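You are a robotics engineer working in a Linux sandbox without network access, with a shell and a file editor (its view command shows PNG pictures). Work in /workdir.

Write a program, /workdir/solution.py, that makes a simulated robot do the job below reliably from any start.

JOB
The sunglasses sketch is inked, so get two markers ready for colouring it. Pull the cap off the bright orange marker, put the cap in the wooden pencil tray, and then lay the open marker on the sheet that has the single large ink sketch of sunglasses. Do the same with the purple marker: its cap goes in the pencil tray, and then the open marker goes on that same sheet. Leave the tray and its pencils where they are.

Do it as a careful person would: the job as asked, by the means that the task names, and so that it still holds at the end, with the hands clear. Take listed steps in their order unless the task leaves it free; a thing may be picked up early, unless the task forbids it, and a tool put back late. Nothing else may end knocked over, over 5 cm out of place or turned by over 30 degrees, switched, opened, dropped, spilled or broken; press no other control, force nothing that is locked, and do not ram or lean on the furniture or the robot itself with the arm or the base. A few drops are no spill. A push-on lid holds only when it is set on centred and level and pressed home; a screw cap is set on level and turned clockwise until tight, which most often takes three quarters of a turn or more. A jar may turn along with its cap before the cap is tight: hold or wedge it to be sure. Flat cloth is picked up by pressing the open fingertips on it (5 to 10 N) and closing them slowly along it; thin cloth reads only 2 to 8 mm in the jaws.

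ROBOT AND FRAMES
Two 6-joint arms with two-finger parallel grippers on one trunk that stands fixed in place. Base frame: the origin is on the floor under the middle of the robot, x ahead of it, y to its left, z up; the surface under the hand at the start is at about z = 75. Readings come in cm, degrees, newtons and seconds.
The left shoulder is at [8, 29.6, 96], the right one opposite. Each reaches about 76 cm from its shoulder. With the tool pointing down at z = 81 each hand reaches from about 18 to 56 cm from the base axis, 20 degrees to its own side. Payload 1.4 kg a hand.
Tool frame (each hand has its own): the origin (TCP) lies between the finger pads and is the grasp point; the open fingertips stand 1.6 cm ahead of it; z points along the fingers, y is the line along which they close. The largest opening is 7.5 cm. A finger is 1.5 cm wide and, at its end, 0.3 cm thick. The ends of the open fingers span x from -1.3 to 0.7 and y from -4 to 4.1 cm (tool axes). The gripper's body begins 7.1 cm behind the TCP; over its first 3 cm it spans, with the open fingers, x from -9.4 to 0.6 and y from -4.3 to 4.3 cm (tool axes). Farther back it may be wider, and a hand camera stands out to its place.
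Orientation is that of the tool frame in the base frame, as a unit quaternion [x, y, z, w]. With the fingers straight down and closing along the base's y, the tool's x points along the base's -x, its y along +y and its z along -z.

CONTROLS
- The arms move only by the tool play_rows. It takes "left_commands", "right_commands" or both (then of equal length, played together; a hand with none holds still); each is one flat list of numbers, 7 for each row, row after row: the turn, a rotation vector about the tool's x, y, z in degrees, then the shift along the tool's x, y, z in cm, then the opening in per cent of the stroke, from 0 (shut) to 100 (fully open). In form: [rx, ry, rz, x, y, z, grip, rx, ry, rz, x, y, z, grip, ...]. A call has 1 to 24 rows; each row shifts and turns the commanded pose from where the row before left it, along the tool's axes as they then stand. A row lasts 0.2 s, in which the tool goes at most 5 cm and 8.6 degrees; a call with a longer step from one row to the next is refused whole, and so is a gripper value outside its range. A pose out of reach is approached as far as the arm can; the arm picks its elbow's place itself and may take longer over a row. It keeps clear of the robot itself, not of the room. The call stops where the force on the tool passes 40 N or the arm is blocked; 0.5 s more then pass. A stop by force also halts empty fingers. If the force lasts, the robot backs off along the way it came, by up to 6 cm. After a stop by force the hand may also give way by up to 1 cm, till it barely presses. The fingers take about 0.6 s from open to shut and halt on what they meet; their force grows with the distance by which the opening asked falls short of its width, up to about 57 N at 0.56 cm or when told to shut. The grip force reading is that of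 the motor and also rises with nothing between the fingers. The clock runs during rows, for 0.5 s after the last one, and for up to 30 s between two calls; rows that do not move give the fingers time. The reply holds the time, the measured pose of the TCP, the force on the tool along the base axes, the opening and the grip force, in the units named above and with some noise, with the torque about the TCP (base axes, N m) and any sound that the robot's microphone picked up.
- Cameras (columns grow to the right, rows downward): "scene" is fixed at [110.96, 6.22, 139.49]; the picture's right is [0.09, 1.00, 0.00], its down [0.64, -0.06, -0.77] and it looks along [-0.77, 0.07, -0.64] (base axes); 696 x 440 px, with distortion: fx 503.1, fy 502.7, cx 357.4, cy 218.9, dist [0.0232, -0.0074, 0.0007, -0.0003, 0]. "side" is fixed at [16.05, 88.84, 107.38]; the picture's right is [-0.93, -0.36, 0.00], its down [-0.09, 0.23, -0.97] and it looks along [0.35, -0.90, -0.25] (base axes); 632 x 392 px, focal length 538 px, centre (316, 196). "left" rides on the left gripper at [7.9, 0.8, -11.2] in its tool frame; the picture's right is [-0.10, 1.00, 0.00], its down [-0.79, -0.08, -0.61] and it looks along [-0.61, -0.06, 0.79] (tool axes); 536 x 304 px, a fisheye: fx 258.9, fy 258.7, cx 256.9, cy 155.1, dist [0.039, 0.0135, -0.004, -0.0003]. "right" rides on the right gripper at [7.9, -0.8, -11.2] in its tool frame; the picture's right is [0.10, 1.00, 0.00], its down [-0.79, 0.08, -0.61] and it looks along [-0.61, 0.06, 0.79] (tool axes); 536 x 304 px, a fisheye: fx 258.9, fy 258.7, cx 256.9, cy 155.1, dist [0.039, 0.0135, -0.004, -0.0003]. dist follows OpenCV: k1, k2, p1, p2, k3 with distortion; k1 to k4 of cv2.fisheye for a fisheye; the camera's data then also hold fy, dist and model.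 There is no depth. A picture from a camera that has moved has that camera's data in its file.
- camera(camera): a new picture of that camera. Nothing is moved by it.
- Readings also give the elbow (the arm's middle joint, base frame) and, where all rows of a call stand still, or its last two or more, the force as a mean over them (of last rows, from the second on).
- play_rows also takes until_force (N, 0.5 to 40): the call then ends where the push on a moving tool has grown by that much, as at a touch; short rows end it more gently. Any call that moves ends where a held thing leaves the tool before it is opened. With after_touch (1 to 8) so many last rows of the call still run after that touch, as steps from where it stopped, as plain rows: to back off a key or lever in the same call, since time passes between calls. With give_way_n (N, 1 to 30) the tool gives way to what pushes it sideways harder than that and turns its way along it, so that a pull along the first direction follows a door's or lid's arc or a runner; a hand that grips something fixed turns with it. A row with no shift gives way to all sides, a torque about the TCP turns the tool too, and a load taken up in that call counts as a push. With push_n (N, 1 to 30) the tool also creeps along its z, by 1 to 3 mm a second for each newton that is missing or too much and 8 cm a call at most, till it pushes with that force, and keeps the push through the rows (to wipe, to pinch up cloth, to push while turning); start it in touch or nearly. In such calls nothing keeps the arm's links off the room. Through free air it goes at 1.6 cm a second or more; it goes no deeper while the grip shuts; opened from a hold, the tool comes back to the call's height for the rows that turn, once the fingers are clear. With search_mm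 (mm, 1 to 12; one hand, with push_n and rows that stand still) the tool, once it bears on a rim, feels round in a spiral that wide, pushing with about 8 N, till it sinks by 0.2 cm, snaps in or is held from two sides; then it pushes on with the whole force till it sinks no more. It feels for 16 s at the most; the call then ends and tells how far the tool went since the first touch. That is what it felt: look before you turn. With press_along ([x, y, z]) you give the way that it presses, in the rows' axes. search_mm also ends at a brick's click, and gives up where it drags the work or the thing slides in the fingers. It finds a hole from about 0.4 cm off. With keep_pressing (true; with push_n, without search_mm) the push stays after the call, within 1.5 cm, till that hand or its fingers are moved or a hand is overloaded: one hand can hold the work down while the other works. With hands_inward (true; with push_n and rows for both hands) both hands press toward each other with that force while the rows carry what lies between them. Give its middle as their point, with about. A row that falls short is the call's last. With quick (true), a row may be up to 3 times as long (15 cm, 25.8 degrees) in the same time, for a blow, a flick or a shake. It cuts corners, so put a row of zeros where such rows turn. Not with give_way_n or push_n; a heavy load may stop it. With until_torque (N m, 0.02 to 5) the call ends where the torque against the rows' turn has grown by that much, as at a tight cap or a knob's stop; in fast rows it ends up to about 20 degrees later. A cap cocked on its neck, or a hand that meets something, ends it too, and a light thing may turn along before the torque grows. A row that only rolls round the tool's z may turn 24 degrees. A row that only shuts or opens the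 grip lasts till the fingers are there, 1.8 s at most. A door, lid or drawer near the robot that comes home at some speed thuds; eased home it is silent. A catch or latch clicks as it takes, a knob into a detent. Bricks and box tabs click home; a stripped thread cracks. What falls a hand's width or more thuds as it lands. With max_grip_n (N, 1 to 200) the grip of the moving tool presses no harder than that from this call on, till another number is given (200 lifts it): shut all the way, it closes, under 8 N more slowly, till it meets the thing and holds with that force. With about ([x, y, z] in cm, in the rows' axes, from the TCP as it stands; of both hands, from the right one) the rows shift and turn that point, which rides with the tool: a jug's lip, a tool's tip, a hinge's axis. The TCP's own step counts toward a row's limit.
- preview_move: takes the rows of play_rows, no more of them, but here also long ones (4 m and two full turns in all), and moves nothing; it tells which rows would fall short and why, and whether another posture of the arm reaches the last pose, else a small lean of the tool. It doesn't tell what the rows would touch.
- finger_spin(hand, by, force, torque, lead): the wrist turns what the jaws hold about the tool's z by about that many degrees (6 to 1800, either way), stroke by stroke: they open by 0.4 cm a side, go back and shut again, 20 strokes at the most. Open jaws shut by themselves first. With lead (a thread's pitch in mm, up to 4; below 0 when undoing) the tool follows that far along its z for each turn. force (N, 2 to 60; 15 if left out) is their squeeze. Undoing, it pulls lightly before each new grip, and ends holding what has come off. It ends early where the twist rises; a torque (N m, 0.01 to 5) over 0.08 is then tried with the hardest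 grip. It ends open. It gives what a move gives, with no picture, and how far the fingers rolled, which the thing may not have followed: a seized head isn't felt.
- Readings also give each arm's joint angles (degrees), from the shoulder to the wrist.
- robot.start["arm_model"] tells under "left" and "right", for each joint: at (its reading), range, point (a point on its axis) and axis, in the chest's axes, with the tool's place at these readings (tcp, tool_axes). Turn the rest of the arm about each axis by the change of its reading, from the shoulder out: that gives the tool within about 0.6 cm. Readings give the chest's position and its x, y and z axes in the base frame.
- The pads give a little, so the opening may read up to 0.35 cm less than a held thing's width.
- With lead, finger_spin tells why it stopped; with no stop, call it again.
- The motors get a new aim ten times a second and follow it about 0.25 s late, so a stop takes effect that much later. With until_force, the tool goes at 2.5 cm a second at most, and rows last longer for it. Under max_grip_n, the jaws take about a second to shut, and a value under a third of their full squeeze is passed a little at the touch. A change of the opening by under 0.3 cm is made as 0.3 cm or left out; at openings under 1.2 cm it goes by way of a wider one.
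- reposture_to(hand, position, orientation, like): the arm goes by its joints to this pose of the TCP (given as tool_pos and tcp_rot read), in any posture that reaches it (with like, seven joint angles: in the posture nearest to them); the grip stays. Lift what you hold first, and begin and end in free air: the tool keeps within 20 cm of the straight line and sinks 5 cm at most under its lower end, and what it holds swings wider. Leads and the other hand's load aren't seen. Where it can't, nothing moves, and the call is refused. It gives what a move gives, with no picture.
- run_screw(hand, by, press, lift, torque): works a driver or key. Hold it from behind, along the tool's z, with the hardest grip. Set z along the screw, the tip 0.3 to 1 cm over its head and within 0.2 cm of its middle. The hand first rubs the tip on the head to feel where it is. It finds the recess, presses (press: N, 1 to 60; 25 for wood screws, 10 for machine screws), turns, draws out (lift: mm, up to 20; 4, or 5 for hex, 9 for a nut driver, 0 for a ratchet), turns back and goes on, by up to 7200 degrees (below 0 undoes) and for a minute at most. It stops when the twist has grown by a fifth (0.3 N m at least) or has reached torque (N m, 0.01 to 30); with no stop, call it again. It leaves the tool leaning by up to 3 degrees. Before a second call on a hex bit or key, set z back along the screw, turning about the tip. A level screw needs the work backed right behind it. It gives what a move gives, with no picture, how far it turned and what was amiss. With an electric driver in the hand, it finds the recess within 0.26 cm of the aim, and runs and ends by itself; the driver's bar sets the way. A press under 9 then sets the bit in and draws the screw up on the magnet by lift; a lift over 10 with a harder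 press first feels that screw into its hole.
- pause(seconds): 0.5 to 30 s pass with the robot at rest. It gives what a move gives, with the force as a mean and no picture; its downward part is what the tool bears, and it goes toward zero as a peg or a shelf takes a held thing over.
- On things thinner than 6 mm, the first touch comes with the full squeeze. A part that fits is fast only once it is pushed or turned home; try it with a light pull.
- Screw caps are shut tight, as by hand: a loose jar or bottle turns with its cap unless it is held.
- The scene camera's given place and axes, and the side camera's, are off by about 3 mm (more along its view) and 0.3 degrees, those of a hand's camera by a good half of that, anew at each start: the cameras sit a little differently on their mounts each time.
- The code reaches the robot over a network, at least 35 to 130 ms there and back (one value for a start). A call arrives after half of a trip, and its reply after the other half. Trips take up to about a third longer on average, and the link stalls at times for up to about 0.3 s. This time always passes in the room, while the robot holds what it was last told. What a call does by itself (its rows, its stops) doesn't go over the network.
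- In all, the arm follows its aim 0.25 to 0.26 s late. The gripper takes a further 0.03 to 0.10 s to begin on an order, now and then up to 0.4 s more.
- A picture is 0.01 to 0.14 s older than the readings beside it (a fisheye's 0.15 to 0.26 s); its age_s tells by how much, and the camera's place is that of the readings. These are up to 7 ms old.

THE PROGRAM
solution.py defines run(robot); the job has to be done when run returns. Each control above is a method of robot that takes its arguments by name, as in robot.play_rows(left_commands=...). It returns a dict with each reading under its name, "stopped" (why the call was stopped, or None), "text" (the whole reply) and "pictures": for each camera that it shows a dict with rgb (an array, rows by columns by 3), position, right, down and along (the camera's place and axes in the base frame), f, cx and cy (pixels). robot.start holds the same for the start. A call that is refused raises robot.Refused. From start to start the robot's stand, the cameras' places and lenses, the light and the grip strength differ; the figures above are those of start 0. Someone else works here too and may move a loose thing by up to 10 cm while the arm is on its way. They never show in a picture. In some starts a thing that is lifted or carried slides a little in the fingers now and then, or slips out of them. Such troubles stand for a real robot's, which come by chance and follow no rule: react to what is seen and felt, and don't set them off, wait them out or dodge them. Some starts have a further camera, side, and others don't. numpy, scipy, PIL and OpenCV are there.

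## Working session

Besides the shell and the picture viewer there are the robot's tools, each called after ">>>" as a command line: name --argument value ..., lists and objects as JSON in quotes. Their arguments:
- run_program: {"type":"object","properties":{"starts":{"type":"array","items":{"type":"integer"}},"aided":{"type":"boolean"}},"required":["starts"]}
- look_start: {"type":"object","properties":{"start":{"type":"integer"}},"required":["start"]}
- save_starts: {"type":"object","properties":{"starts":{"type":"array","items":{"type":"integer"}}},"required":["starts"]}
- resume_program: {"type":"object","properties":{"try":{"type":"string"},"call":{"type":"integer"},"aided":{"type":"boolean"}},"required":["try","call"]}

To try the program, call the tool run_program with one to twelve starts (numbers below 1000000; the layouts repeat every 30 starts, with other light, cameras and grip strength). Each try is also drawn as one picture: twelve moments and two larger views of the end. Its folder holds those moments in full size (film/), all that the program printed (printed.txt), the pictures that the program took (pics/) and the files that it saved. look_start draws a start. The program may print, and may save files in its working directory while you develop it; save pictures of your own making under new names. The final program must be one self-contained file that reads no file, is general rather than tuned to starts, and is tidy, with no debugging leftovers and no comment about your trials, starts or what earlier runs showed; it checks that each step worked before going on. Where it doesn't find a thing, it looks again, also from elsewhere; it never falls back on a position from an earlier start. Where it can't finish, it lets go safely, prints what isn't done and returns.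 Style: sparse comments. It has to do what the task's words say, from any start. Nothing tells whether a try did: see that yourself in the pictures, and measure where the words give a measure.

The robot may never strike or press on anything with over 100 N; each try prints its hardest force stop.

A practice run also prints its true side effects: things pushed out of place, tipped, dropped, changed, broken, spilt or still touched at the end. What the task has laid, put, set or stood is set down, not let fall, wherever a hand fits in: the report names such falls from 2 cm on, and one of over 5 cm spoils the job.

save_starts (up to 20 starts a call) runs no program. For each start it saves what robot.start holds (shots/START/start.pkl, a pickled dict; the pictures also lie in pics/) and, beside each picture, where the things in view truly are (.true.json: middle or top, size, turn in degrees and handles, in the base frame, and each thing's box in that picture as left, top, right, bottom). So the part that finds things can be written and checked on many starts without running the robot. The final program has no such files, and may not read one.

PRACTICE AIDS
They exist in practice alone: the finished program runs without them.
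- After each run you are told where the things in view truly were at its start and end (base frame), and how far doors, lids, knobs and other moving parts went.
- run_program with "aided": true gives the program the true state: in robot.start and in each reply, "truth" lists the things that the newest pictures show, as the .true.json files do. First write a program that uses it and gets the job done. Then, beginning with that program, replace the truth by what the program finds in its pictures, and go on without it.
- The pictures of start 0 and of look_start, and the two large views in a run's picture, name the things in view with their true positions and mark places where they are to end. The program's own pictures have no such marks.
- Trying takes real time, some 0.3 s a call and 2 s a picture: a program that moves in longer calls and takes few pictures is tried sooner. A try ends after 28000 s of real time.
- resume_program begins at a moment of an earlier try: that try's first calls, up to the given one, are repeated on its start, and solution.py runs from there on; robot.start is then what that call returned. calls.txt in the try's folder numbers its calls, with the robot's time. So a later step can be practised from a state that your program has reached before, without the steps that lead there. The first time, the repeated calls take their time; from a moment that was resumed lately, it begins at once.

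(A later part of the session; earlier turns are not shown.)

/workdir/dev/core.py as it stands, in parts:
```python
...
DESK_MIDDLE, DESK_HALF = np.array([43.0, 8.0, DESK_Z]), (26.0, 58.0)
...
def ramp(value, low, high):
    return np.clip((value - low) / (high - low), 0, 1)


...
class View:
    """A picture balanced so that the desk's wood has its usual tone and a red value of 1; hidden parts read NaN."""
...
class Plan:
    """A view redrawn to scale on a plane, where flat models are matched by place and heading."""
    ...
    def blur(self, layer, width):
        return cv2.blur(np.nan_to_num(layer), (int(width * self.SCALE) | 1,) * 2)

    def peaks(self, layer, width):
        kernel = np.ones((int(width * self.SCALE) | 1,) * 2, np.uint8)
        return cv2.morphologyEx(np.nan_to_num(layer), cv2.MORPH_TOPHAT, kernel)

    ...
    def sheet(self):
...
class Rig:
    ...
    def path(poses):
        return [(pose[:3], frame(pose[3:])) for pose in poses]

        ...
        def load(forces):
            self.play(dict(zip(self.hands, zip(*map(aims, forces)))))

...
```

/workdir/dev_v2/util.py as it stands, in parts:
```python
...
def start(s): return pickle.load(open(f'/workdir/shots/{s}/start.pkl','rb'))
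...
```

>>> run_program --starts '[1406,2517,3628,4739,5840,6951,7062,8173,9284,10395,11506,12617]'

```text
start 1406: the program ran to its end; ended at 175 s after 171 calls; force stops 0; side effects: none; picture: runs/025_start1406/film.png
truly, at the start (base frame, cm): carrot orange marker middle [46.5, 11.0, 75.8], turned -90.0 degrees; pencil tray top [43.0, -13.0, 75.4], turned -90.0 degrees; sunglasses sketch middle [43.0, 30.0, 75.0], its own corners [[25.6, 33.2, 75.0], [35.5, 14.0, 75.0], [60.4, 26.8, 75.0], [50.5, 46.0, 75.0]], 100% lying open; grape purple marker middle [32.5, 2.0, 75.8], turned -90.0 degrees; white 2H pencil middle [42.7, -15.1, 75.7], turned 90.0 degrees; red 2B pencil middle [42.9, -13.0, 75.7], turned 90.0 degrees; pencil tray middle [43.0, -13.0, 75.8], turned -90.0 degrees; green HB pencil middle [43.1, -10.9, 75.7], turned 90.0 degrees; grape purple marker cap middle [26.1, 2.0, 75.8], turned -90.0 degrees; carrot orange marker cap middle [52.9, 11.0, 75.8], turned -90.0 degrees; black felt pen cap middle [63.6, -26.2, 75.7], turned -120.0 degrees; eraser middle [58.0, -41.0, 75.6], turned -20.0 degrees; ruler roller middle [75.5, -15.8, 75.9], turned to 0.1 degrees (shut 0.0, open 360.0); rolling ruler middle [77.3, -14.8, 76.0], turned -61.0 degrees; caliper slide middle [57.7, -51.7, 75.3], slid to 0.0 (shut 0.0, open 15.0)
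truly, at the end (base frame, cm): carrot orange marker middle [40.0, 31.8, 75.8], turned -56.0 degrees; pencil tray top [43.0, -13.0, 75.4], turned -90.0 degrees; sunglasses sketch middle [43.0, 30.0, 75.0], its own corners [[25.6, 33.2, 75.0], [35.5, 14.0, 75.0], [60.4, 26.8, 75.0], [50.4, 46.0, 75.0]], 100% lying open; grape purple marker middle [44.4, 26.8, 75.8], turned -60.0 degrees; carrot orange marker cap middle [41.4, -14.2, 76.1], turned -74.0 degrees; white 2H pencil middle [42.7, -15.2, 75.7], turned 90.0 degrees; pencil tray middle [43.0, -13.0, 75.8], turned -90.0 degrees; red 2B pencil middle [42.9, -13.0, 75.7], turned 89.0 degrees; eraser middle [58.0, -41.0, 75.6], turned -20.0 degrees; grape purple marker cap middle [46.0, -12.0, 76.1], turned -180.0 degrees; green HB pencil middle [43.1, -10.9, 75.7], turned 90.0 degrees; caliper slide middle [57.7, -51.7, 75.3], slid to 0.0 (shut 0.0, open 15.0); caliper middle [57.4, -58.4, 75.2], turned -90.0 degrees; black felt pen cap middle [63.6, -26.2, 75.7], turned -120.0 degrees; blank sheet middle [63.4, 53.2, 75.0], its own corners [[60.4, 70.6, 75.0], [45.8, 54.7, 75.0], [66.3, 35.8, 75.0], [81.0, 51.7, 75.0]], 100% lying open
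truly, parts that move: ruler roller turns from 0 (shut) to 360 (open) degrees: 0.1 at the start, 0.1 to 0.1 on the way, 0.1 at the end; caliper slide slides from 0 (shut) to 150 (open) mm: 0 at the start, 0 to 0 on the way, 0 at the end

start 2517: the program ran to its end; ended at 159 s after 156 calls; force stops 0; side effects: none; picture: runs/025_start2517/film.png
truly, at the start (base frame, cm): carrot orange marker middle [46.5, 11.0, 75.8], turned -90.0 degrees; pencil tray top [43.0, -13.0, 75.4], turned -90.0 degrees; sunglasses sketch middle [43.0, 30.0, 75.0], its own corners [[25.6, 33.2, 75.0], [35.5, 14.0, 75.0], [60.4, 26.8, 75.0], [50.5, 46.0, 75.0]], 100% lying open; grape purple marker middle [32.5, 2.0, 75.8], turned -90.0 degrees; white 2H pencil middle [42.7, -15.1, 75.7], turned 90.0 degrees; pencil tray middle [43.0, -13.0, 75.8], turned -90.0 degrees; red 2B pencil middle [42.9, -13.0, 75.7], turned 90.0 degrees; carrot orange marker cap middle [52.9, 11.0, 75.8], turned -90.0 degrees; green HB pencil middle [43.1, -10.9, 75.7], turned 90.0 degrees; grape purple marker cap middle [26.1, 2.0, 75.8], turned -90.0 degrees; black felt pen cap middle [63.6, -26.2, 75.7], turned -120.0 degrees; eraser middle [58.0, -41.0, 75.6], turned -20.0 degrees; blank sheet middle [63.4, 53.2, 75.0], its own corners [[60.4, 70.6, 75.0], [45.8, 54.7, 75.0], [66.3, 35.8, 75.0], [81.0, 51.7, 75.0]], 100% lying open
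truly, at the end (base frame, cm): carrot orange marker middle [41.4, 33.1, 75.8], turned -65.0 degrees; pencil tray top [43.0, -13.0, 75.4], turned -90.0 degrees; sunglasses sketch middle [42.9, 30.1, 75.0], its own corners [[25.6, 33.3, 75.0], [35.5, 14.1, 75.0], [60.3, 26.9, 75.0], [50.4, 46.1, 75.0]], 100% lying open; grape purple marker middle [43.9, 25.9, 75.8], turned -62.0 degrees; carrot orange marker cap middle [39.8, -14.3, 76.1], turned 88.0 degrees; white 2H pencil middle [42.7, -15.4, 75.7], turned 90.0 degrees; pencil tray middle [43.0, -13.0, 75.8], turned -90.0 degrees; red 2B pencil middle [42.9, -13.0, 75.7], turned 90.0 degrees; grape purple marker cap middle [47.0, -14.2, 76.1], turned 95.0 degrees; eraser middle [58.0, -41.0, 75.6], turned -20.0 degrees; green HB pencil middle [43.1, -10.9, 75.7], turned 90.0 degrees; caliper slide middle [57.7, -51.7, 75.3], slid to 0.0 (shut 0.0, open 15.0); caliper middle [57.4, -58.4, 75.2], turned -90.0 degrees; black felt pen cap middle [63.6, -26.2, 75.7], turned -120.0 degrees; blank sheet middle [63.4, 53.2, 75.0], its own corners [[60.4, 70.6, 75.0], [45.8, 54.7, 75.0], [66.3, 35.8, 75.0], [81.0, 51.7, 75.0]], 100% lying open
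truly, parts that move: caliper slide slides from 0 (shut) to 150 (open) mm: 0 at the start, 0 to 0 on the way, 0 at the end; ruler roller turns from 0 (shut) to 360 (open) degrees: 0.1 at the start, 0.1 to 0.1 on the way, 0.1 at the end

start 3628: the program ran to its end; ended at 199 s after 185 calls; force stops 0; side effects: none; picture: runs/025_start3628/film.png
truly, at the start (base frame, cm): carrot orange marker middle [46.5, 11.0, 75.8], turned -90.0 degrees; pencil tray top [43.0, -13.0, 75.4], turned -90.0 degrees; sunglasses sketch middle [43.0, 30.0, 75.0], its own corners [[25.6, 33.2, 75.0], [35.5, 14.0, 75.0], [60.4, 26.8, 75.0], [50.5, 46.0, 75.0]], 100% lying open; grape purple marker middle [32.5, 2.0, 75.8], turned -90.0 degrees; white 2H pencil middle [42.7, -15.1, 75.7], turned 90.0 degrees; red 2B pencil middle [42.9, -13.0, 75.7], turned 90.0 degrees; pencil tray middle [43.0, -13.0, 75.8], turned -90.0 degrees; green HB pencil middle [43.1, -10.9, 75.7], turned 90.0 degrees; grape purple marker cap middle [26.1, 2.0, 75.8], turned -90.0 degrees; carrot orange marker cap middle [52.9, 11.0, 75.8], turned -90.0 degrees; black felt pen cap middle [63.6, -26.2, 75.7], turned -120.0 degrees; blank sheet middle [63.4, 53.2, 75.0], its own corners [[60.4, 70.6, 75.0], [45.8, 54.7, 75.0], [66.3, 35.8, 75.0], [81.0, 51.7, 75.0]], 100% lying open
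truly, at the end (base frame, cm): carrot orange marker middle [41.5, 32.7, 75.8], turned -63.0 degrees; pencil tray top [43.0, -13.0, 75.4], turned -90.0 degrees; sunglasses sketch middle [43.0, 30.0, 75.0], its own corners [[25.6, 33.1, 75.0], [35.5, 14.0, 75.0], [60.4, 26.8, 75.0], [50.4, 46.0, 75.0]], 100% lying open; grape purple marker middle [44.6, 27.0, 75.8], turned -62.0 degrees; carrot orange marker cap middle [41.2, -14.0, 76.1], turned 88.0 degrees; white 2H pencil middle [42.7, -15.2, 75.7], turned 90.0 degrees; pencil tray middle [43.0, -13.0, 75.8], turned -90.0 degrees; red 2B pencil middle [42.9, -13.0, 75.7], turned 90.0 degrees; grape purple marker cap middle [45.7, -12.0, 76.1], turned -90.0 degrees; green HB pencil middle [43.1, -10.9, 75.7], turned 90.0 degrees; eraser middle [58.0, -41.0, 75.6], turned -20.0 degrees; caliper slide middle [57.7, -51.7, 75.3], slid to 0.0 (shut 0.0, open 15.0); caliper middle [57.4, -58.4, 75.2], turned -90.0 degrees; black felt pen cap middle [63.6, -26.2, 75.7], turned -120.0 degrees; blank sheet middle [63.4, 53.2, 75.0], its own corners [[60.4, 70.6, 75.0], [45.8, 54.7, 75.0], [66.3, 35.8, 75.0], [81.0, 51.7, 75.0]], 100% lying open
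truly, parts that move: caliper slide slides from 0 (shut) to 150 (open) mm: 0 at the start, 0 to 0 on the way, 0 at the end; ruler roller turns from 0 (shut) to 360 (open) degrees: 0.1 at the start, 0.1 to 0.1 on the way, 0.1 at the end
Setback: the purple cap slipped out of the fingers.

start 4739: the program ran to its end; ended at 174 s after 163 calls; force stops 0; side effects: none; picture: runs/025_start4739/film.png
truly, at the start (base frame, cm): carrot orange marker middle [46.5, 11.0, 75.8], turned -90.0 degrees; pencil tray top [43.0, -13.0, 75.4], turned -90.0 degrees; sunglasses sketch middle [43.0, 30.0, 75.0], its own corners [[25.6, 33.2, 75.0], [35.5, 14.0, 75.0], [60.4, 26.8, 75.0], [50.5, 46.0, 75.0]], 100% lying open; grape purple marker middle [32.5, 2.0, 75.8], turned -90.0 degrees; white 2H pencil middle [42.7, -15.1, 75.7], turned 90.0 degrees; red 2B pencil middle [42.9, -13.0, 75.7], turned 90.0 degrees; pencil tray middle [43.0, -13.0, 75.8], turned -90.0 degrees; green HB pencil middle [43.1, -10.9, 75.7], turned 90.0 degrees; grape purple marker cap middle [26.1, 2.0, 75.8], turned -90.0 degrees; carrot orange marker cap middle [52.9, 11.0, 75.8], turned -90.0 degrees; black felt pen cap middle [63.6, -26.2, 75.7], turned -120.0 degrees; eraser middle [58.0, -41.0, 75.6], turned -20.0 degrees; ruler roller middle [75.5, -15.8, 75.9], turned to 0.1 degrees (shut 0.0, open 360.0)
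truly, at the end (base frame, cm): carrot orange marker middle [41.4, 32.3, 75.8], turned -62.0 degrees; pencil tray top [43.0, -13.0, 75.4], turned -90.0 degrees; sunglasses sketch middle [43.0, 30.0, 75.0], its own corners [[25.7, 33.2, 75.0], [35.6, 14.0, 75.0], [60.4, 26.8, 75.0], [50.5, 46.0, 75.0]], 100% lying open; grape purple marker middle [43.7, 27.7, 75.8], turned -59.0 degrees; carrot orange marker cap middle [40.4, -14.0, 76.1], turned 88.0 degrees; white 2H pencil middle [42.7, -15.1, 75.7], turned 90.0 degrees; pencil tray middle [43.0, -13.0, 75.8], turned -90.0 degrees; red 2B pencil middle [42.9, -13.0, 75.7], turned 90.0 degrees; grape purple marker cap middle [46.0, -11.9, 76.1], turned 92.0 degrees; green HB pencil middle [43.1, -10.9, 75.7], turned 90.0 degrees; eraser middle [58.0, -41.0, 75.6], turned -20.0 degrees; caliper slide middle [57.7, -51.7, 75.3], slid to 0.0 (shut 0.0, open 15.0); black felt pen cap middle [63.6, -26.2, 75.7], turned -120.0 degrees; caliper middle [57.4, -58.4, 75.2], turned -90.0 degrees; blank sheet middle [63.4, 53.2, 75.0], its own corners [[60.4, 70.6, 75.0], [45.8, 54.7, 75.0], [66.3, 35.8, 75.0], [81.0, 51.7, 75.0]], 100% lying open
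truly, parts that move: ruler roller turns from 0 (shut) to 360 (open) degrees: 0.1 at the start, 0.1 to 0.1 on the way, 0.1 at the end; caliper slide slides from 0 (shut) to 150 (open) mm: 0 at the start, 0 to 0 on the way, 0 at the end

start 5840: the program ran to its end; ended at 188 s after 187 calls; force stops 0; side effects: none; picture: runs/025_start5840/film.png
truly, at the start (base frame, cm): carrot orange marker middle [46.5, 6.0, 75.8], turned -90.0 degrees; pencil tray top [43.0, -18.0, 75.4], turned -90.0 degrees; sunglasses sketch middle [43.0, 25.0, 75.0], its own corners [[25.6, 28.2, 75.0], [35.5, 9.0, 75.0], [60.4, 21.8, 75.0], [50.5, 41.0, 75.0]], 100% lying open; grape purple marker middle [32.5, -3.0, 75.8], turned -90.0 degrees; grape purple marker cap middle [26.1, -3.0, 75.8], turned -90.0 degrees; red 2B pencil middle [42.9, -18.0, 75.7], turned 90.0 degrees; pencil tray middle [43.0, -18.0, 75.8], turned -90.0 degrees; white 2H pencil middle [42.7, -20.1, 75.7], turned 90.0 degrees; green HB pencil middle [43.1, -15.9, 75.7], turned 90.0 degrees; carrot orange marker cap middle [52.9, 6.0, 75.8], turned -90.0 degrees
truly, at the end (base frame, cm): carrot orange marker middle [40.3, 26.8, 75.8], turned -62.0 degrees; pencil tray top [43.0, -18.0, 75.4], turned -90.0 degrees; sunglasses sketch middle [43.0, 25.0, 75.0], its own corners [[25.6, 28.2, 75.0], [35.5, 9.0, 75.0], [60.4, 21.8, 75.0], [50.5, 41.0, 75.0]], 100% lying open; grape purple marker middle [44.0, 20.6, 75.8], turned -63.0 degrees; carrot orange marker cap middle [40.0, -19.3, 76.1], turned 0.0 degrees; white 2H pencil middle [42.7, -20.3, 75.7], turned 91.0 degrees; grape purple marker cap middle [39.9, -16.9, 76.1], turned -87.0 degrees; pencil tray middle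 [43.0, -18.0, 75.8], turned -90.0 degrees; red 2B pencil middle [42.9, -18.0, 75.7], turned 90.0 degrees; green HB pencil middle [43.1, -15.9, 75.7], turned 90.0 degrees; eraser middle [58.0, -46.0, 75.6], turned -20.0 degrees; black felt pen cap middle [63.6, -31.2, 75.7], turned -120.0 degrees; caliper slide middle [57.7, -56.7, 75.3], slid to 0.0 (shut 0.0, open 15.0); blank sheet middle [63.4, 48.2, 75.0], its own corners [[60.4, 65.6, 75.0], [45.8, 49.7, 75.0], [66.3, 30.8, 75.0], [81.0, 46.7, 75.0]], 100% lying open; caliper middle [57.4, -63.4, 75.2], turned -90.0 degrees
truly, parts that move: caliper slide slides from 0 (shut) to 150 (open) mm: 0 at the start, 0 to 0 on the way, 0 at the end; ruler roller turns from 0 (shut) to 360 (open) degrees: 0.1 at the start, 0.1 to 0.1 on the way, 0.1 at the end
Setback: the purple cap slipped out of the fingers.

start 6951: the program ran to its end; ended at 287 s after 273 calls; force stops 0; side effects: none; picture: runs/025_start6951/film.png
truly, at the start (base frame, cm): carrot orange marker middle [46.5, 11.0, 75.8], turned -90.0 degrees; pencil tray top [43.0, -13.0, 75.4], turned -90.0 degrees; sunglasses sketch middle [43.0, 30.0, 75.0], its own corners [[25.6, 33.2, 75.0], [35.5, 14.0, 75.0], [60.4, 26.8, 75.0], [50.5, 46.0, 75.0]], 100% lying open; grape purple marker middle [32.5, 2.0, 75.8], turned -90.0 degrees; red 2B pencil middle [42.9, -13.0, 75.7], turned 90.0 degrees; pencil tray middle [43.0, -13.0, 75.8], turned -90.0 degrees; white 2H pencil middle [42.7, -15.1, 75.7], turned 90.0 degrees; green HB pencil middle [43.1, -10.9, 75.7], turned 90.0 degrees; grape purple marker cap middle [26.1, 2.0, 75.8], turned -90.0 degrees; carrot orange marker cap middle [52.9, 11.0, 75.8], turned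 -90.0 degrees; black felt pen cap middle [63.6, -26.2, 75.7], turned -120.0 degrees; eraser middle [58.0, -41.0, 75.6], turned -20.0 degrees
truly, at the end (base frame, cm): carrot orange marker middle [41.5, 33.7, 75.8], turned -64.0 degrees; pencil tray top [43.0, -13.0, 75.4], turned -90.0 degrees; sunglasses sketch middle [43.0, 30.0, 75.0], its own corners [[25.6, 33.2, 75.0], [35.5, 14.0, 75.0], [60.4, 26.8, 75.0], [50.5, 46.0, 75.0]], 100% lying open; grape purple marker middle [33.5, 0.8, 75.8], turned 89.0 degrees; carrot orange marker cap middle [39.6, -14.0, 76.1], turned 0.0 degrees; white 2H pencil middle [42.7, -15.2, 75.7], turned 90.0 degrees; pencil tray middle [43.0, -13.0, 75.8], turned -90.0 degrees; grape purple marker cap middle [45.7, -14.0, 76.1], turned -96.0 degrees; red 2B pencil middle [42.9, -12.8, 75.7], turned 91.0 degrees; green HB pencil middle [43.1, -10.9, 75.7], turned 90.0 degrees; eraser middle [58.0, -41.0, 75.6], turned -20.0 degrees; caliper slide middle [57.7, -51.7, 75.3], slid to 0.0 (shut 0.0, open 15.0); black felt pen cap middle [63.6, -26.2, 75.7], turned -120.0 degrees; caliper middle [57.4, -58.4, 75.2], turned -90.0 degrees; blank sheet middle [63.4, 53.2, 75.0], its own corners [[60.4, 70.6, 75.0], [45.8, 54.7, 75.0], [66.3, 35.8, 75.0], [81.0, 51.7, 75.0]], 100% lying open
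truly, parts that move: caliper slide slides from 0 (shut) to 150 (open) mm: 0 at the start, 0 to 0 on the way, 0 at the end; ruler roller turns from 0 (shut) to 360 (open) degrees: 0.1 at the start, 0.1 to 0.1 on the way, 0.1 at the end
Setback: the sheet has moved.
Setback: the sheet has moved.
Setback: the sheet has moved.
Setback: the sheet has moved.
Setback: the sheet has moved.
Setback: the sheet has moved.
Setback: the sheet has moved.
Setback: the sheet has moved.
Setback: the sheet has moved.
Setback: the sheet has moved.
Setback: the sheet has moved.
Setback: the sheet has moved.
Setback: the sheet has moved.
Setback: the sheet has moved.
Setback: the sheet has moved.
Setback: the sheet has moved.
Setback: the sheet has moved.
Not done: the purple marker has not come to the sheet.

start 7062: the program ran to its end; ended at 163 s after 155 calls; force stops 0; side effects: none; picture: runs/025_start7062/film.png
truly, at the start (base frame, cm): carrot orange marker middle [46.5, 16.0, 75.8], turned -90.0 degrees; pencil tray top [43.0, -8.0, 75.4], turned -90.0 degrees; sunglasses sketch middle [43.0, 35.0, 75.0], its own corners [[25.6, 38.2, 75.0], [35.5, 19.0, 75.0], [60.4, 31.8, 75.0], [50.5, 51.0, 75.0]], 100% lying open; grape purple marker middle [32.5, 7.0, 75.8], turned -90.0 degrees; grape purple marker cap middle [26.1, 7.0, 75.8], turned -90.0 degrees; pencil tray middle [43.0, -8.0, 75.8], turned -90.0 degrees; red 2B pencil middle [42.9, -8.0, 75.7], turned 90.0 degrees; white 2H pencil middle [42.7, -10.1, 75.7], turned 90.0 degrees; green HB pencil middle [43.1, -5.9, 75.7], turned 90.0 degrees; carrot orange marker cap middle [52.9, 16.0, 75.8], turned -90.0 degrees
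truly, at the end (base frame, cm): carrot orange marker middle [40.6, 37.8, 75.8], turned -60.0 degrees; pencil tray top [43.0, -8.0, 75.4], turned -90.0 degrees; sunglasses sketch middle [43.0, 35.0, 75.0], its own corners [[25.7, 38.2, 75.0], [35.5, 19.0, 75.0], [60.4, 31.8, 75.0], [50.5, 51.0, 75.0]], 100% lying open; grape purple marker middle [44.4, 31.9, 75.8], turned -62.0 degrees; eraser middle [58.0, -36.0, 75.6], turned -20.0 degrees; white 2H pencil middle [42.7, -10.1, 75.7], turned 90.0 degrees; caliper slide middle [57.7, -46.7, 75.3], slid to 0.0 (shut 0.0, open 15.0); carrot orange marker cap middle [40.4, -7.1, 76.1], turned -87.0 degrees; red 2B pencil middle [42.9, -8.2, 75.7], turned 90.0 degrees; pencil tray middle [43.0, -8.0, 75.8], turned -90.0 degrees; caliper middle [57.4, -53.4, 75.2], turned -90.0 degrees; green HB pencil middle [43.1, -5.9, 75.7], turned 90.0 degrees; grape purple marker cap middle [46.4, -6.9, 76.1], turned 92.0 degrees; black felt pen cap middle [63.6, -21.2, 75.7], turned -120.0 degrees; blank sheet middle [63.4, 58.2, 75.0], its own corners [[60.4, 75.6, 75.0], [45.8, 59.7, 75.0], [66.3, 40.8, 75.0], [81.0, 56.7, 75.0]], 100% lying open
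truly, parts that move: caliper slide slides from 0 (shut) to 150 (open) mm: 0 at the start, 0 to 0 on the way, 0 at the end; ruler roller turns from 0 (shut) to 360 (open) degrees: 0.1 at the start, 0.1 to 0.1 on the way, 0.1 at the end

start 8173: the program ran to its end; ended at 174 s after 173 calls; force stops 0; side effects: none; picture: runs/025_start8173/film.png
truly, at the start (base frame, cm): carrot orange marker middle [46.5, 6.0, 75.8], turned -90.0 degrees; pencil tray top [43.0, -18.0, 75.4], turned -90.0 degrees; sunglasses sketch middle [43.0, 25.0, 75.0], its own corners [[25.6, 28.2, 75.0], [35.5, 9.0, 75.0], [60.4, 21.8, 75.0], [50.5, 41.0, 75.0]], 100% lying open; grape purple marker middle [32.5, -3.0, 75.8], turned -90.0 degrees; carrot orange marker cap middle [52.9, 6.0, 75.8], turned -90.0 degrees; grape purple marker cap middle [26.1, -3.0, 75.8], turned -90.0 degrees; green HB pencil middle [43.1, -15.9, 75.7], turned 90.0 degrees; red 2B pencil middle [42.9, -18.0, 75.7], turned 90.0 degrees; pencil tray middle [43.0, -18.0, 75.8], turned -90.0 degrees; white 2H pencil middle [42.7, -20.1, 75.7], turned 90.0 degrees
truly, at the end (base frame, cm): carrot orange marker middle [42.6, 25.7, 75.8], turned -67.0 degrees; pencil tray top [43.0, -18.0, 75.4], turned -90.0 degrees; sunglasses sketch middle [43.0, 25.0, 75.0], its own corners [[25.6, 28.2, 75.0], [35.5, 9.0, 75.0], [60.3, 21.8, 75.0], [50.4, 41.0, 75.0]], 100% lying open; grape purple marker middle [42.5, 21.2, 75.8], turned -77.0 degrees; carrot orange marker cap middle [41.0, -19.0, 76.1], turned -60.0 degrees; white 2H pencil middle [42.7, -20.2, 75.7], turned 90.0 degrees; pencil tray middle [43.0, -18.0, 75.8], turned -90.0 degrees; red 2B pencil middle [42.9, -18.0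, 75.7], turned 90.0 degrees; green HB pencil middle [43.1, -15.5, 75.7], turned 93.0 degrees; grape purple marker cap middle [46.5, -16.8, 76.1], turned 90.0 degrees; eraser middle [58.0, -46.0, 75.6], turned -20.0 degrees; black felt pen cap middle [63.6, -31.2, 75.7], turned -120.0 degrees; caliper slide middle [57.7, -56.7, 75.3], slid to 0.0 (shut 0.0, open 15.0); blank sheet middle [63.4, 48.2, 75.0], its own corners [[60.4, 65.6, 75.0], [45.8, 49.7, 75.0], [66.3, 30.8, 75.0], [81.0, 46.7, 75.0]], 100% lying open; caliper middle [57.4, -63.4, 75.2], turned -90.0 degrees
truly, parts that move: caliper slide slides from 0 (shut) to 150 (open) mm: 0 at the start, 0 to 0 on the way, 0 at the end; ruler roller turns from 0 (shut) to 360 (open) degrees: 0.1 at the start, 0.1 to 0.1 on the way, 0.1 at the end
Setback: the left hand fell short.

start 9284: the program ran to its end; ended at 168 s after 161 calls; force stops 0; side effects: none; picture: runs/025_start9284/film.png
truly, at the start (base frame, cm): carrot orange marker middle [46.5, 11.0, 75.8], turned -90.0 degrees; pencil tray top [43.0, -13.0, 75.4], turned -90.0 degrees; sunglasses sketch middle [43.0, 30.0, 75.0], its own corners [[25.6, 33.2, 75.0], [35.5, 14.0, 75.0], [60.4, 26.8, 75.0], [50.5, 46.0, 75.0]], 100% lying open; grape purple marker middle [32.5, 2.0, 75.8], turned -90.0 degrees; white 2H pencil middle [42.7, -15.1, 75.7], turned 90.0 degrees; red 2B pencil middle [42.9, -13.0, 75.7], turned 90.0 degrees; pencil tray middle [43.0, -13.0, 75.8], turned -90.0 degrees; green HB pencil middle [43.1, -10.9, 75.7], turned 90.0 degrees; grape purple marker cap middle [26.1, 2.0, 75.8], turned -90.0 degrees; carrot orange marker cap middle [52.9, 11.0, 75.8], turned -90.0 degrees; black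 felt pen cap middle [63.6, -26.2, 75.7], turned -120.0 degrees; eraser middle [58.0, -41.0, 75.6], turned -20.0 degrees; ruler roller middle [75.5, -15.8, 75.9], turned to 0.1 degrees (shut 0.0, open 360.0); rolling ruler middle [77.3, -14.8, 76.0], turned -61.0 degrees
truly, at the end (base frame, cm): carrot orange marker middle [41.6, 32.7, 75.8], turned -61.0 degrees; pencil tray top [43.0, -13.0, 75.4], turned -90.0 degrees; sunglasses sketch middle [43.0, 30.0, 75.0], its own corners [[25.6, 33.1, 75.0], [35.6, 14.0, 75.0], [60.4, 26.8, 75.0], [50.4, 46.0, 75.0]], 100% lying open; grape purple marker middle [45.3, 26.5, 75.8], turned -62.0 degrees; carrot orange marker cap middle [40.5, -14.0, 76.1], turned 86.0 degrees; white 2H pencil middle [42.7, -15.2, 75.7], turned 90.0 degrees; pencil tray middle [43.0, -13.0, 75.8], turned -90.0 degrees; red 2B pencil middle [42.9, -13.0, 75.7], turned 90.0 degrees; grape purple marker cap middle [46.1, -14.1, 76.1], turned 93.0 degrees; green HB pencil middle [43.1, -10.9, 75.7], turned 90.0 degrees; eraser middle [58.0, -41.0, 75.6], turned -20.0 degrees; caliper slide middle [57.7, -51.7, 75.3], slid to 0.0 (shut 0.0, open 15.0); black felt pen cap middle [63.6, -26.2, 75.7], turned -120.0 degrees; caliper middle [57.4, -58.4, 75.2], turned -90.0 degrees; blank sheet middle [63.4, 53.2, 75.0], its own corners [[60.4, 70.6, 75.0], [45.8, 54.7, 75.0], [66.3, 35.8, 75.0], [81.0, 51.7, 75.0]], 100% lying open
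truly, parts that move: ruler roller turns from 0 (shut) to 360 (open) degrees: 0.1 at the start, 0.1 to 0.1 on the way, 0.1 at the end; caliper slide slides from 0 (shut) to 150 (open) mm: 0 at the start, 0 to 0 on the way, 0 at the end

start 10395: the program ran to its end; ended at 177 s after 169 calls; force stops 0; side effects: none; picture: runs/025_start10395/film.png
truly, at the start (base frame, cm): carrot orange marker middle [46.5, 16.0, 75.8], turned -90.0 degrees; pencil tray top [43.0, -8.0, 75.4], turned -90.0 degrees; sunglasses sketch middle [43.0, 35.0, 75.0], its own corners [[25.6, 38.2, 75.0], [35.5, 19.0, 75.0], [60.4, 31.8, 75.0], [50.5, 51.0, 75.0]], 100% lying open; grape purple marker middle [32.5, 7.0, 75.8], turned -90.0 degrees; white 2H pencil middle [42.7, -10.1, 75.7], turned 90.0 degrees; red 2B pencil middle [42.9, -8.0, 75.7], turned 90.0 degrees; pencil tray middle [43.0, -8.0, 75.8], turned -90.0 degrees; green HB pencil middle [43.1, -5.9, 75.7], turned 90.0 degrees; grape purple marker cap middle [26.1, 7.0, 75.8], turned -90.0 degrees; black felt pen cap middle [63.6, -21.2, 75.7], turned -120.0 degrees; carrot orange marker cap middle [52.9, 16.0, 75.8], turned -90.0 degrees; eraser middle [58.0, -36.0, 75.6], turned -20.0 degrees
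truly, at the end (base frame, cm): carrot orange marker middle [40.5, 37.0, 75.8], turned -57.0 degrees; pencil tray top [43.0, -8.0, 75.4], turned -90.0 degrees; sunglasses sketch middle [42.9, 35.0, 75.0], its own corners [[25.5, 38.3, 75.0], [35.4, 19.0, 75.0], [60.2, 31.7, 75.0], [50.4, 51.0, 75.0]], 100% lying open; grape purple marker middle [44.6, 32.4, 75.8], turned -63.0 degrees; carrot orange marker cap middle [38.8, -9.7, 76.1], turned 2.0 degrees; white 2H pencil middle [42.7, -10.6, 75.7], turned 93.0 degrees; eraser middle [58.0, -36.0, 75.6], turned -20.0 degrees; grape purple marker cap middle [40.3, -7.2, 76.1], turned 180.0 degrees; caliper slide middle [57.7, -46.7, 75.3], slid to 0.0 (shut 0.0, open 15.0); red 2B pencil middle [42.8, -8.3, 75.7], turned 89.0 degrees; pencil tray middle [43.0, -8.0, 75.8], turned -90.0 degrees; caliper middle [57.4, -53.4, 75.2], turned -90.0 degrees; green HB pencil middle [43.1, -5.7, 75.7], turned 90.0 degrees; black felt pen cap middle [63.6, -21.2, 75.7], turned -120.0 degrees; blank sheet middle [63.4, 58.2, 75.0], its own corners [[60.4, 75.6, 75.0], [45.8, 59.7, 75.0], [66.3, 40.8, 75.0], [81.0, 56.7, 75.0]], 100% lying open
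truly, parts that move: caliper slide slides from 0 (shut) to 150 (open) mm: 0 at the start, 0 to 0 on the way, 0 at the end; ruler roller turns from 0 (shut) to 360 (open) degrees: 0.1 at the start, 0.1 to 0.1 on the way, 0.1 at the end

start 11506: the program ran to its end; ended at 158 s after 157 calls; force stops 0; side effects: none; picture: runs/025_start11506/film.png
truly, at the start (base frame, cm): carrot orange marker middle [46.5, 6.0, 75.8], turned -90.0 degrees; pencil tray top [43.0, -18.0, 75.4], turned -90.0 degrees; sunglasses sketch middle [43.0, 25.0, 75.0], its own corners [[25.6, 28.2, 75.0], [35.5, 9.0, 75.0], [60.4, 21.8, 75.0], [50.5, 41.0, 75.0]], 100% lying open; grape purple marker middle [32.5, -3.0, 75.8], turned -90.0 degrees; white 2H pencil middle [42.7, -20.1, 75.7], turned 90.0 degrees; red 2B pencil middle [42.9, -18.0, 75.7], turned 90.0 degrees; pencil tray middle [43.0, -18.0, 75.8], turned -90.0 degrees; green HB pencil middle [43.1, -15.9, 75.7], turned 90.0 degrees; grape purple marker cap middle [26.1, -3.0, 75.8], turned -90.0 degrees; carrot orange marker cap middle [52.9, 6.0, 75.8], turned -90.0 degrees; black felt pen cap middle [63.6, -31.2, 75.7], turned -120.0 degrees; eraser middle [58.0, -46.0, 75.6], turned -20.0 degrees
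truly, at the end (base frame, cm): carrot orange marker middle [39.9, 26.7, 75.8], turned -51.0 degrees; pencil tray top [43.0, -18.0, 75.4], turned -90.0 degrees; sunglasses sketch middle [43.0, 25.0, 75.0], its own corners [[25.6, 28.1, 75.0], [35.6, 9.0, 75.0], [60.3, 21.9, 75.0], [50.3, 41.0, 75.0]], 100% lying open; grape purple marker middle [44.1, 21.8, 75.8], turned -61.0 degrees; white 2H pencil middle [42.7, -20.1, 75.7], turned 90.0 degrees; carrot orange marker cap middle [42.8, -19.1, 76.1], turned 0.0 degrees; grape purple marker cap middle [40.5, -16.9, 76.1], turned 92.0 degrees; pencil tray middle [43.0, -18.0, 75.8], turned -90.0 degrees; red 2B pencil middle [42.9, -18.0, 75.7], turned 90.0 degrees; green HB pencil middle [43.1, -15.8, 75.7], turned 90.0 degrees; eraser middle [58.0, -46.0, 75.6], turned -20.0 degrees; black felt pen cap middle [63.6, -31.2, 75.7], turned -120.0 degrees; caliper slide middle [57.7, -56.7, 75.3], slid to 0.0 (shut 0.0, open 15.0); blank sheet middle [63.4, 48.2, 75.0], its own corners [[60.4, 65.6, 75.0], [45.8, 49.7, 75.0], [66.3, 30.8, 75.0], [81.0, 46.7, 75.0]], 100% lying open; caliper middle [57.4, -63.4, 75.2], turned -90.0 degrees
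truly, parts that move: caliper slide slides from 0 (shut) to 150 (open) mm: 0 at the start, 0 to 0 on the way, 0 at the end; ruler roller turns from 0 (shut) to 360 (open) degrees: 0.1 at the start, 0.1 to 0.1 on the way, 0.1 at the end

start 12617: the program ran to its end; ended at 194 s after 185 calls; force stops 0; side effects: none; picture: runs/025_start12617/film.png
truly, at the start (base frame, cm): carrot orange marker middle [46.5, 11.0, 75.8], turned -90.0 degrees; pencil tray top [43.0, -13.0, 75.4], turned -90.0 degrees; sunglasses sketch middle [43.0, 30.0, 75.0], its own corners [[25.6, 33.2, 75.0], [35.5, 14.0, 75.0], [60.4, 26.8, 75.0], [50.5, 46.0, 75.0]], 100% lying open; grape purple marker middle [32.5, 2.0, 75.8], turned -90.0 degrees; pencil tray middle [43.0, -13.0, 75.8], turned -90.0 degrees; white 2H pencil middle [42.7, -15.1, 75.7], turned 90.0 degrees; red 2B pencil middle [42.9, -13.0, 75.7], turned 90.0 degrees; green HB pencil middle [43.1, -10.9, 75.7], turned 90.0 degrees; grape purple marker cap middle [26.1, 2.0, 75.8], turned -90.0 degrees; carrot orange marker cap middle [52.9, 11.0, 75.8], turned -90.0 degrees; black felt pen cap middle [63.6, -26.2, 75.7], turned -120.0 degrees; blank sheet middle [63.4, 53.2, 75.0], its own corners [[60.4, 70.6, 75.0], [45.8, 54.7, 75.0], [66.3, 35.8, 75.0], [81.0, 51.7, 75.0]], 100% lying open; eraser middle [58.0, -41.0, 75.6], turned -20.0 degrees
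truly, at the end (base frame, cm): carrot orange marker middle [40.6, 33.2, 75.8], turned -58.0 degrees; pencil tray top [43.0, -13.0, 75.4], turned -90.0 degrees; sunglasses sketch middle [42.8, 30.1, 75.0], its own corners [[25.4, 33.6, 75.0], [35.0, 14.2, 75.0], [60.1, 26.6, 75.0], [50.5, 46.0, 75.0]], 100% lying open; grape purple marker middle [43.7, 26.9, 75.8], turned -63.0 degrees; white 2H pencil middle [42.7, -15.1, 75.7], turned 90.0 degrees; carrot orange marker cap middle [40.3, -12.0, 76.1], turned -1.0 degrees; red 2B pencil middle [42.8, -13.2, 75.7], turned 90.0 degrees; pencil tray middle [43.0, -13.0, 75.8], turned -90.0 degrees; eraser middle [58.0, -41.0, 75.6], turned -20.0 degrees; grape purple marker cap middle [46.2, -12.0, 76.1], turned 96.0 degrees; green HB pencil middle [43.0, -10.6, 75.7], turned 90.0 degrees; caliper slide middle [57.7, -51.7, 75.3], slid to 0.0 (shut 0.0, open 15.0); caliper middle [57.4, -58.4, 75.2], turned -90.0 degrees; black felt pen cap middle [63.6, -26.2, 75.7], turned -120.0 degrees; blank sheet middle [63.4, 53.2, 75.0], its own corners [[60.4, 70.6, 75.0], [45.8, 54.7, 75.0], [66.3, 35.8, 75.0], [81.0, 51.7, 75.0]], 100% lying open
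truly, parts that move: caliper slide slides from 0 (shut) to 150 (open) mm: 0 at the start, 0 to 0 on the way, 0 at the end; ruler roller turns from 0 (shut) to 360 (open) degrees: 0.1 at the start, 0.1 to 0.1 on the way, 0.1 at the end
Setback: the orange marker slipped out of the fingers.
```

View /workdir/runs/025_start6951/film.png

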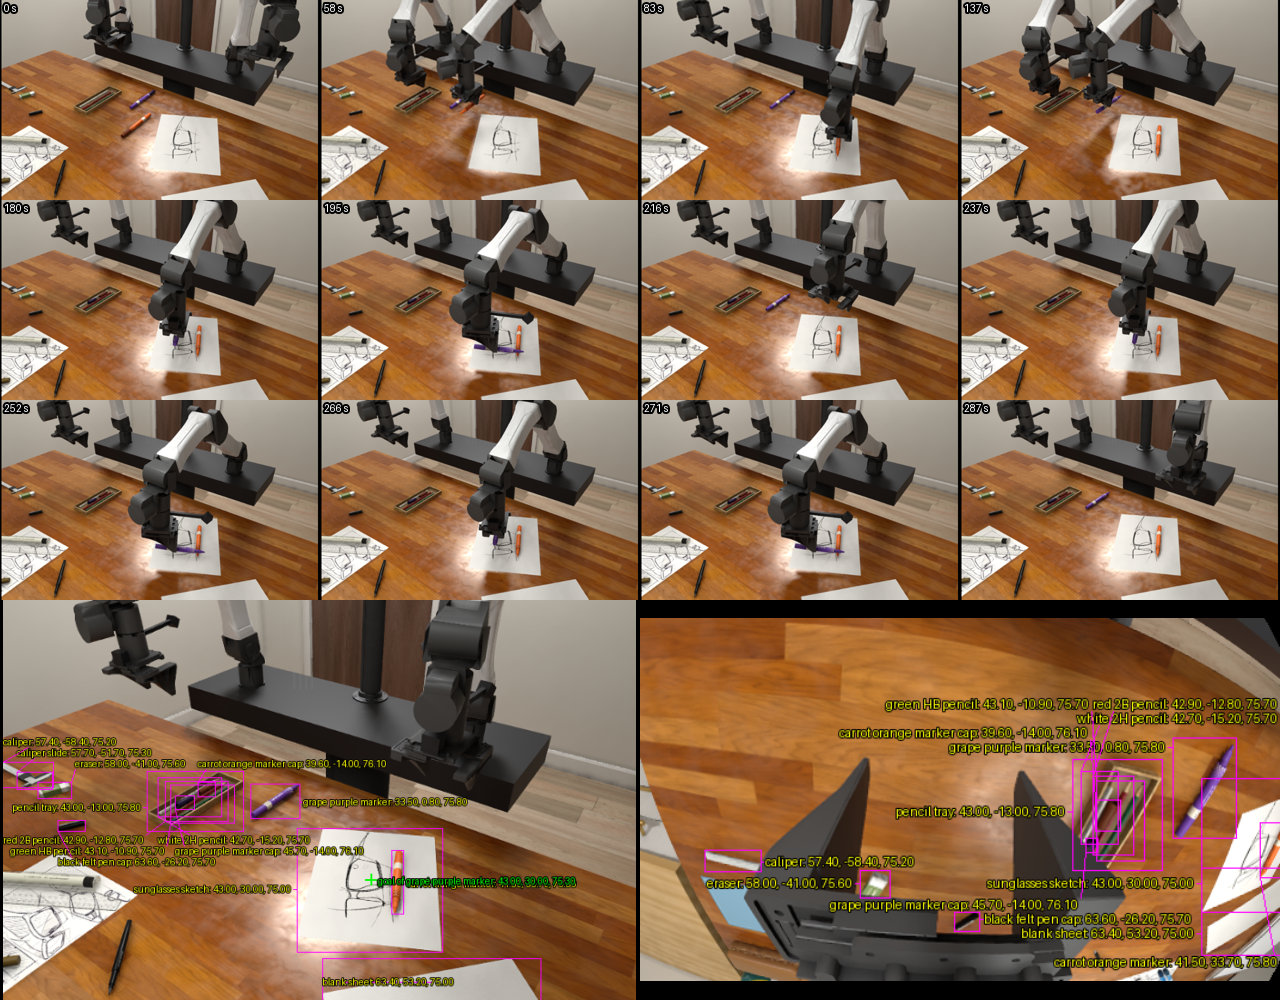

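```bash
cd /workdir && ls runs/025_start6951 runs/025_start6951/pics | head -20; ls runs/025_start6951/pics | wc -l; cat $(ls runs/025_start6951/pics/*scene.json | head -1); cat > dev/t22.py <<'E'
import sys,glob,json; sys.path.insert(0,'dev')
from core import *
np.set_printoptions(precision=1,suppress=True,linewidth=170)
run=sys.argv[1]
for f in sorted(glob.glob(f'runs/{run}/pics/*scene.png'))[:32]:
    p=json.load(open(f[:-3]+'json')); p['rgb']=cv2.imread(f)[:,:,::-1]
    t=Plan(View(p),DESK_MIDDLE,DESK_HALF).sheet(); print(f.split('/')[-1],t.centre,round(t.heading),round(t.score,2))
E
python dev/t22.py 025_start6951
```

```text
runs/025_start6951:
calls.txt
film
film.png
pics
printed.txt
solution.py

runs/025_start6951/pics:
000_left.json
000_left.png
000_right.json
000_right.png
000_scene.json
000_scene.png
000_side.json
000_side.png
001_scene.json
001_scene.png
006_left.json
190
{"position": [102.33, 62.17, 135.49], "right": [-0.5699, 0.8217, 0.0], "down": [0.4488, 0.3113, -0.8377], "along": [-0.6883, -0.4774, -0.5461], "f": 572.5, "cx": 357.4, "cy": 218.9, "fy": 572.0, "dist": [0.0232, -0.0074, 0.0007, -0.0003, 0], "model": "radial", "age_s": 0.121}000_scene.png [42.5 30.3 75. ] 26 0.73
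001_scene.png [42.3 30.3 75. ] 25 0.74
046_scene.png [43.3 30.5 75. ] 27 0.87
049_scene.png [43.3 30.5 75. ] 27 0.87
065_scene.png [43.3 30.5 75. ] 27 0.87
069_scene.png [43.3 30.5 75. ] 27 0.87
074_scene.png [47.6 29.6 75. ] 119 0.66
076_scene.png [47.6 29.6 75. ] 119 0.66
079_scene.png [46.9 30.5 75. ] 118 0.61
092_scene.png [47.3 29.6 75. ] 119 0.68
097_scene.png [42.4 30.1 75. ] 25 0.73
098_scene.png [42.4 30.1 75. ] 25 0.73
145_scene.png [42.4 30.1 75. ] 25 0.79
148_scene.png [42.4 30.1 75. ] 25 0.79
163_scene.png [42.4 30.1 75. ] 25 0.79
167_scene.png [42.4 30.1 75. ] 25 0.79
171_scene.png [47.4 29.5 75. ] 119 0.64
173_scene.png [47.4 29.5 75. ] 118 0.63
176_scene.png [42.7 30.3 75. ] 27 0.56
178_scene.png [42.7 30.3 75. ] 27 0.56
181_scene.png [47.4 29.6 75. ] 119 0.63
183_scene.png [47.4 29.6 75. ] 119 0.63
186_scene.png [42.2 30.  75. ] 26 0.55
188_scene.png [42.2 30.  75. ] 26 0.55
191_scene.png [47.2 29.5 75. ] 118 0.63
193_scene.png [47.2 29.5 75. ] 118 0.63
196_scene.png [42.1 30.1 75. ] 26 0.5
198_scene.png [42.1 30.1 75. ] 26 0.5
201_scene.png [47.3 29.8 75. ] 118 0.61
203_scene.png [47.1 29.8 75. ] 119 0.61
206_scene.png [42.4 30.1 75. ] 25 0.52
208_scene.png [42.4 30.1 75. ] 25 0.52
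```

```bash
cd /workdir && cat > dev/t23.py <<'E'
import sys,glob,json; sys.path.insert(0,'dev')
from core import *
def load(f):
    p=json.load(open(f[:-3]+'json')); p['rgb']=cv2.imread(f)[:,:,::-1]; return p
rows=[]
for f in sys.argv[1:]:
    s=Plan(View(load(glob.glob(f)[0])),np.array([43,30,75.]),(24,26))
    paper = ramp(s.r / s.b, 1.6, 1.35) * ramp(s.g, 0.6, 0.8)
    ink = ramp(s.peaks(-np.log(s.r), 1.2), 0.2, 0.4) * ramp(s.blur(paper, 3), 0.55, 0.7)
    inked = ramp(s.blur(ink * (s.r < 1.5 * s.b), 3), 0.01, 0.06)
    g=lambda a:np.dstack([a]*3)
    rows.append(np.hstack([np.dstack([s.b,s.g,s.r])/1.9,g(paper),g(ramp(s.r/s.b,1.5,1.0)),g(inked)]))
cv2.imwrite('view/a.png',(np.nan_to_num(np.vstack(rows))*255).clip(0,255).astype(np.uint8))
E
d=runs/025_start6951/pics; python dev/t23.py $d/001_scene.png $d/171_scene.png $d/172_left.png $d/09[3-6]_left.png; sed -n '168,173p' runs/025_start6951/calls.txt | cut -c1-250; python - <<'E'
import pickle,numpy as np
d=pickle.load(open('/workdir/shots/0/start.pkl','rb')); m=d['arm_model']['left']; print(m)
E
```

```text
168 176.0 s camera
169 177.1 s preview_move
170 180.0 s play_rows
171 180.1 s camera
172 180.8 s camera
173 180.9 s camera
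{'at': [11.19, 19.07, 0.0, 86.54, 74.26, 89.57, 11.05], 'range': [[-148.0, 173.0], [-88.0, 118.0], [0.0, 0.0], [2.0, 175.0], [-88.0, 88.0], [2.0, 178.0], [-118.0, 118.0]], 'point': [[6.0, 30.0, -4.09], [7.96, 29.61, 0.0], [7.96, 29.61, 0.0], [16.42, 27.94, 24.95], [41.16, 23.04, 24.14], [45.05, 22.28, 16.74], [41.17, 23.02, 13.21]], 'axis': [[0.0, 0.0, -1.0], [0.194, 0.981, 0.0], [0.0, 0.0, 0.0], [0.194, 0.981, 0.0], [0.194, 0.981, 0.0], [0.981, -0.194, 0.0022], [-0.0007, 0.0078, 1.0]], 'slides': [False, False, False, False, False, False, False], 'tcp': [36.78, 22.92, 0.1], 'tool_axes': [[-1.0, 0.0024, -0.0007], [0.0024, 1.0, -0.0078], [0.0007, -0.0078, -1.0]]}
```

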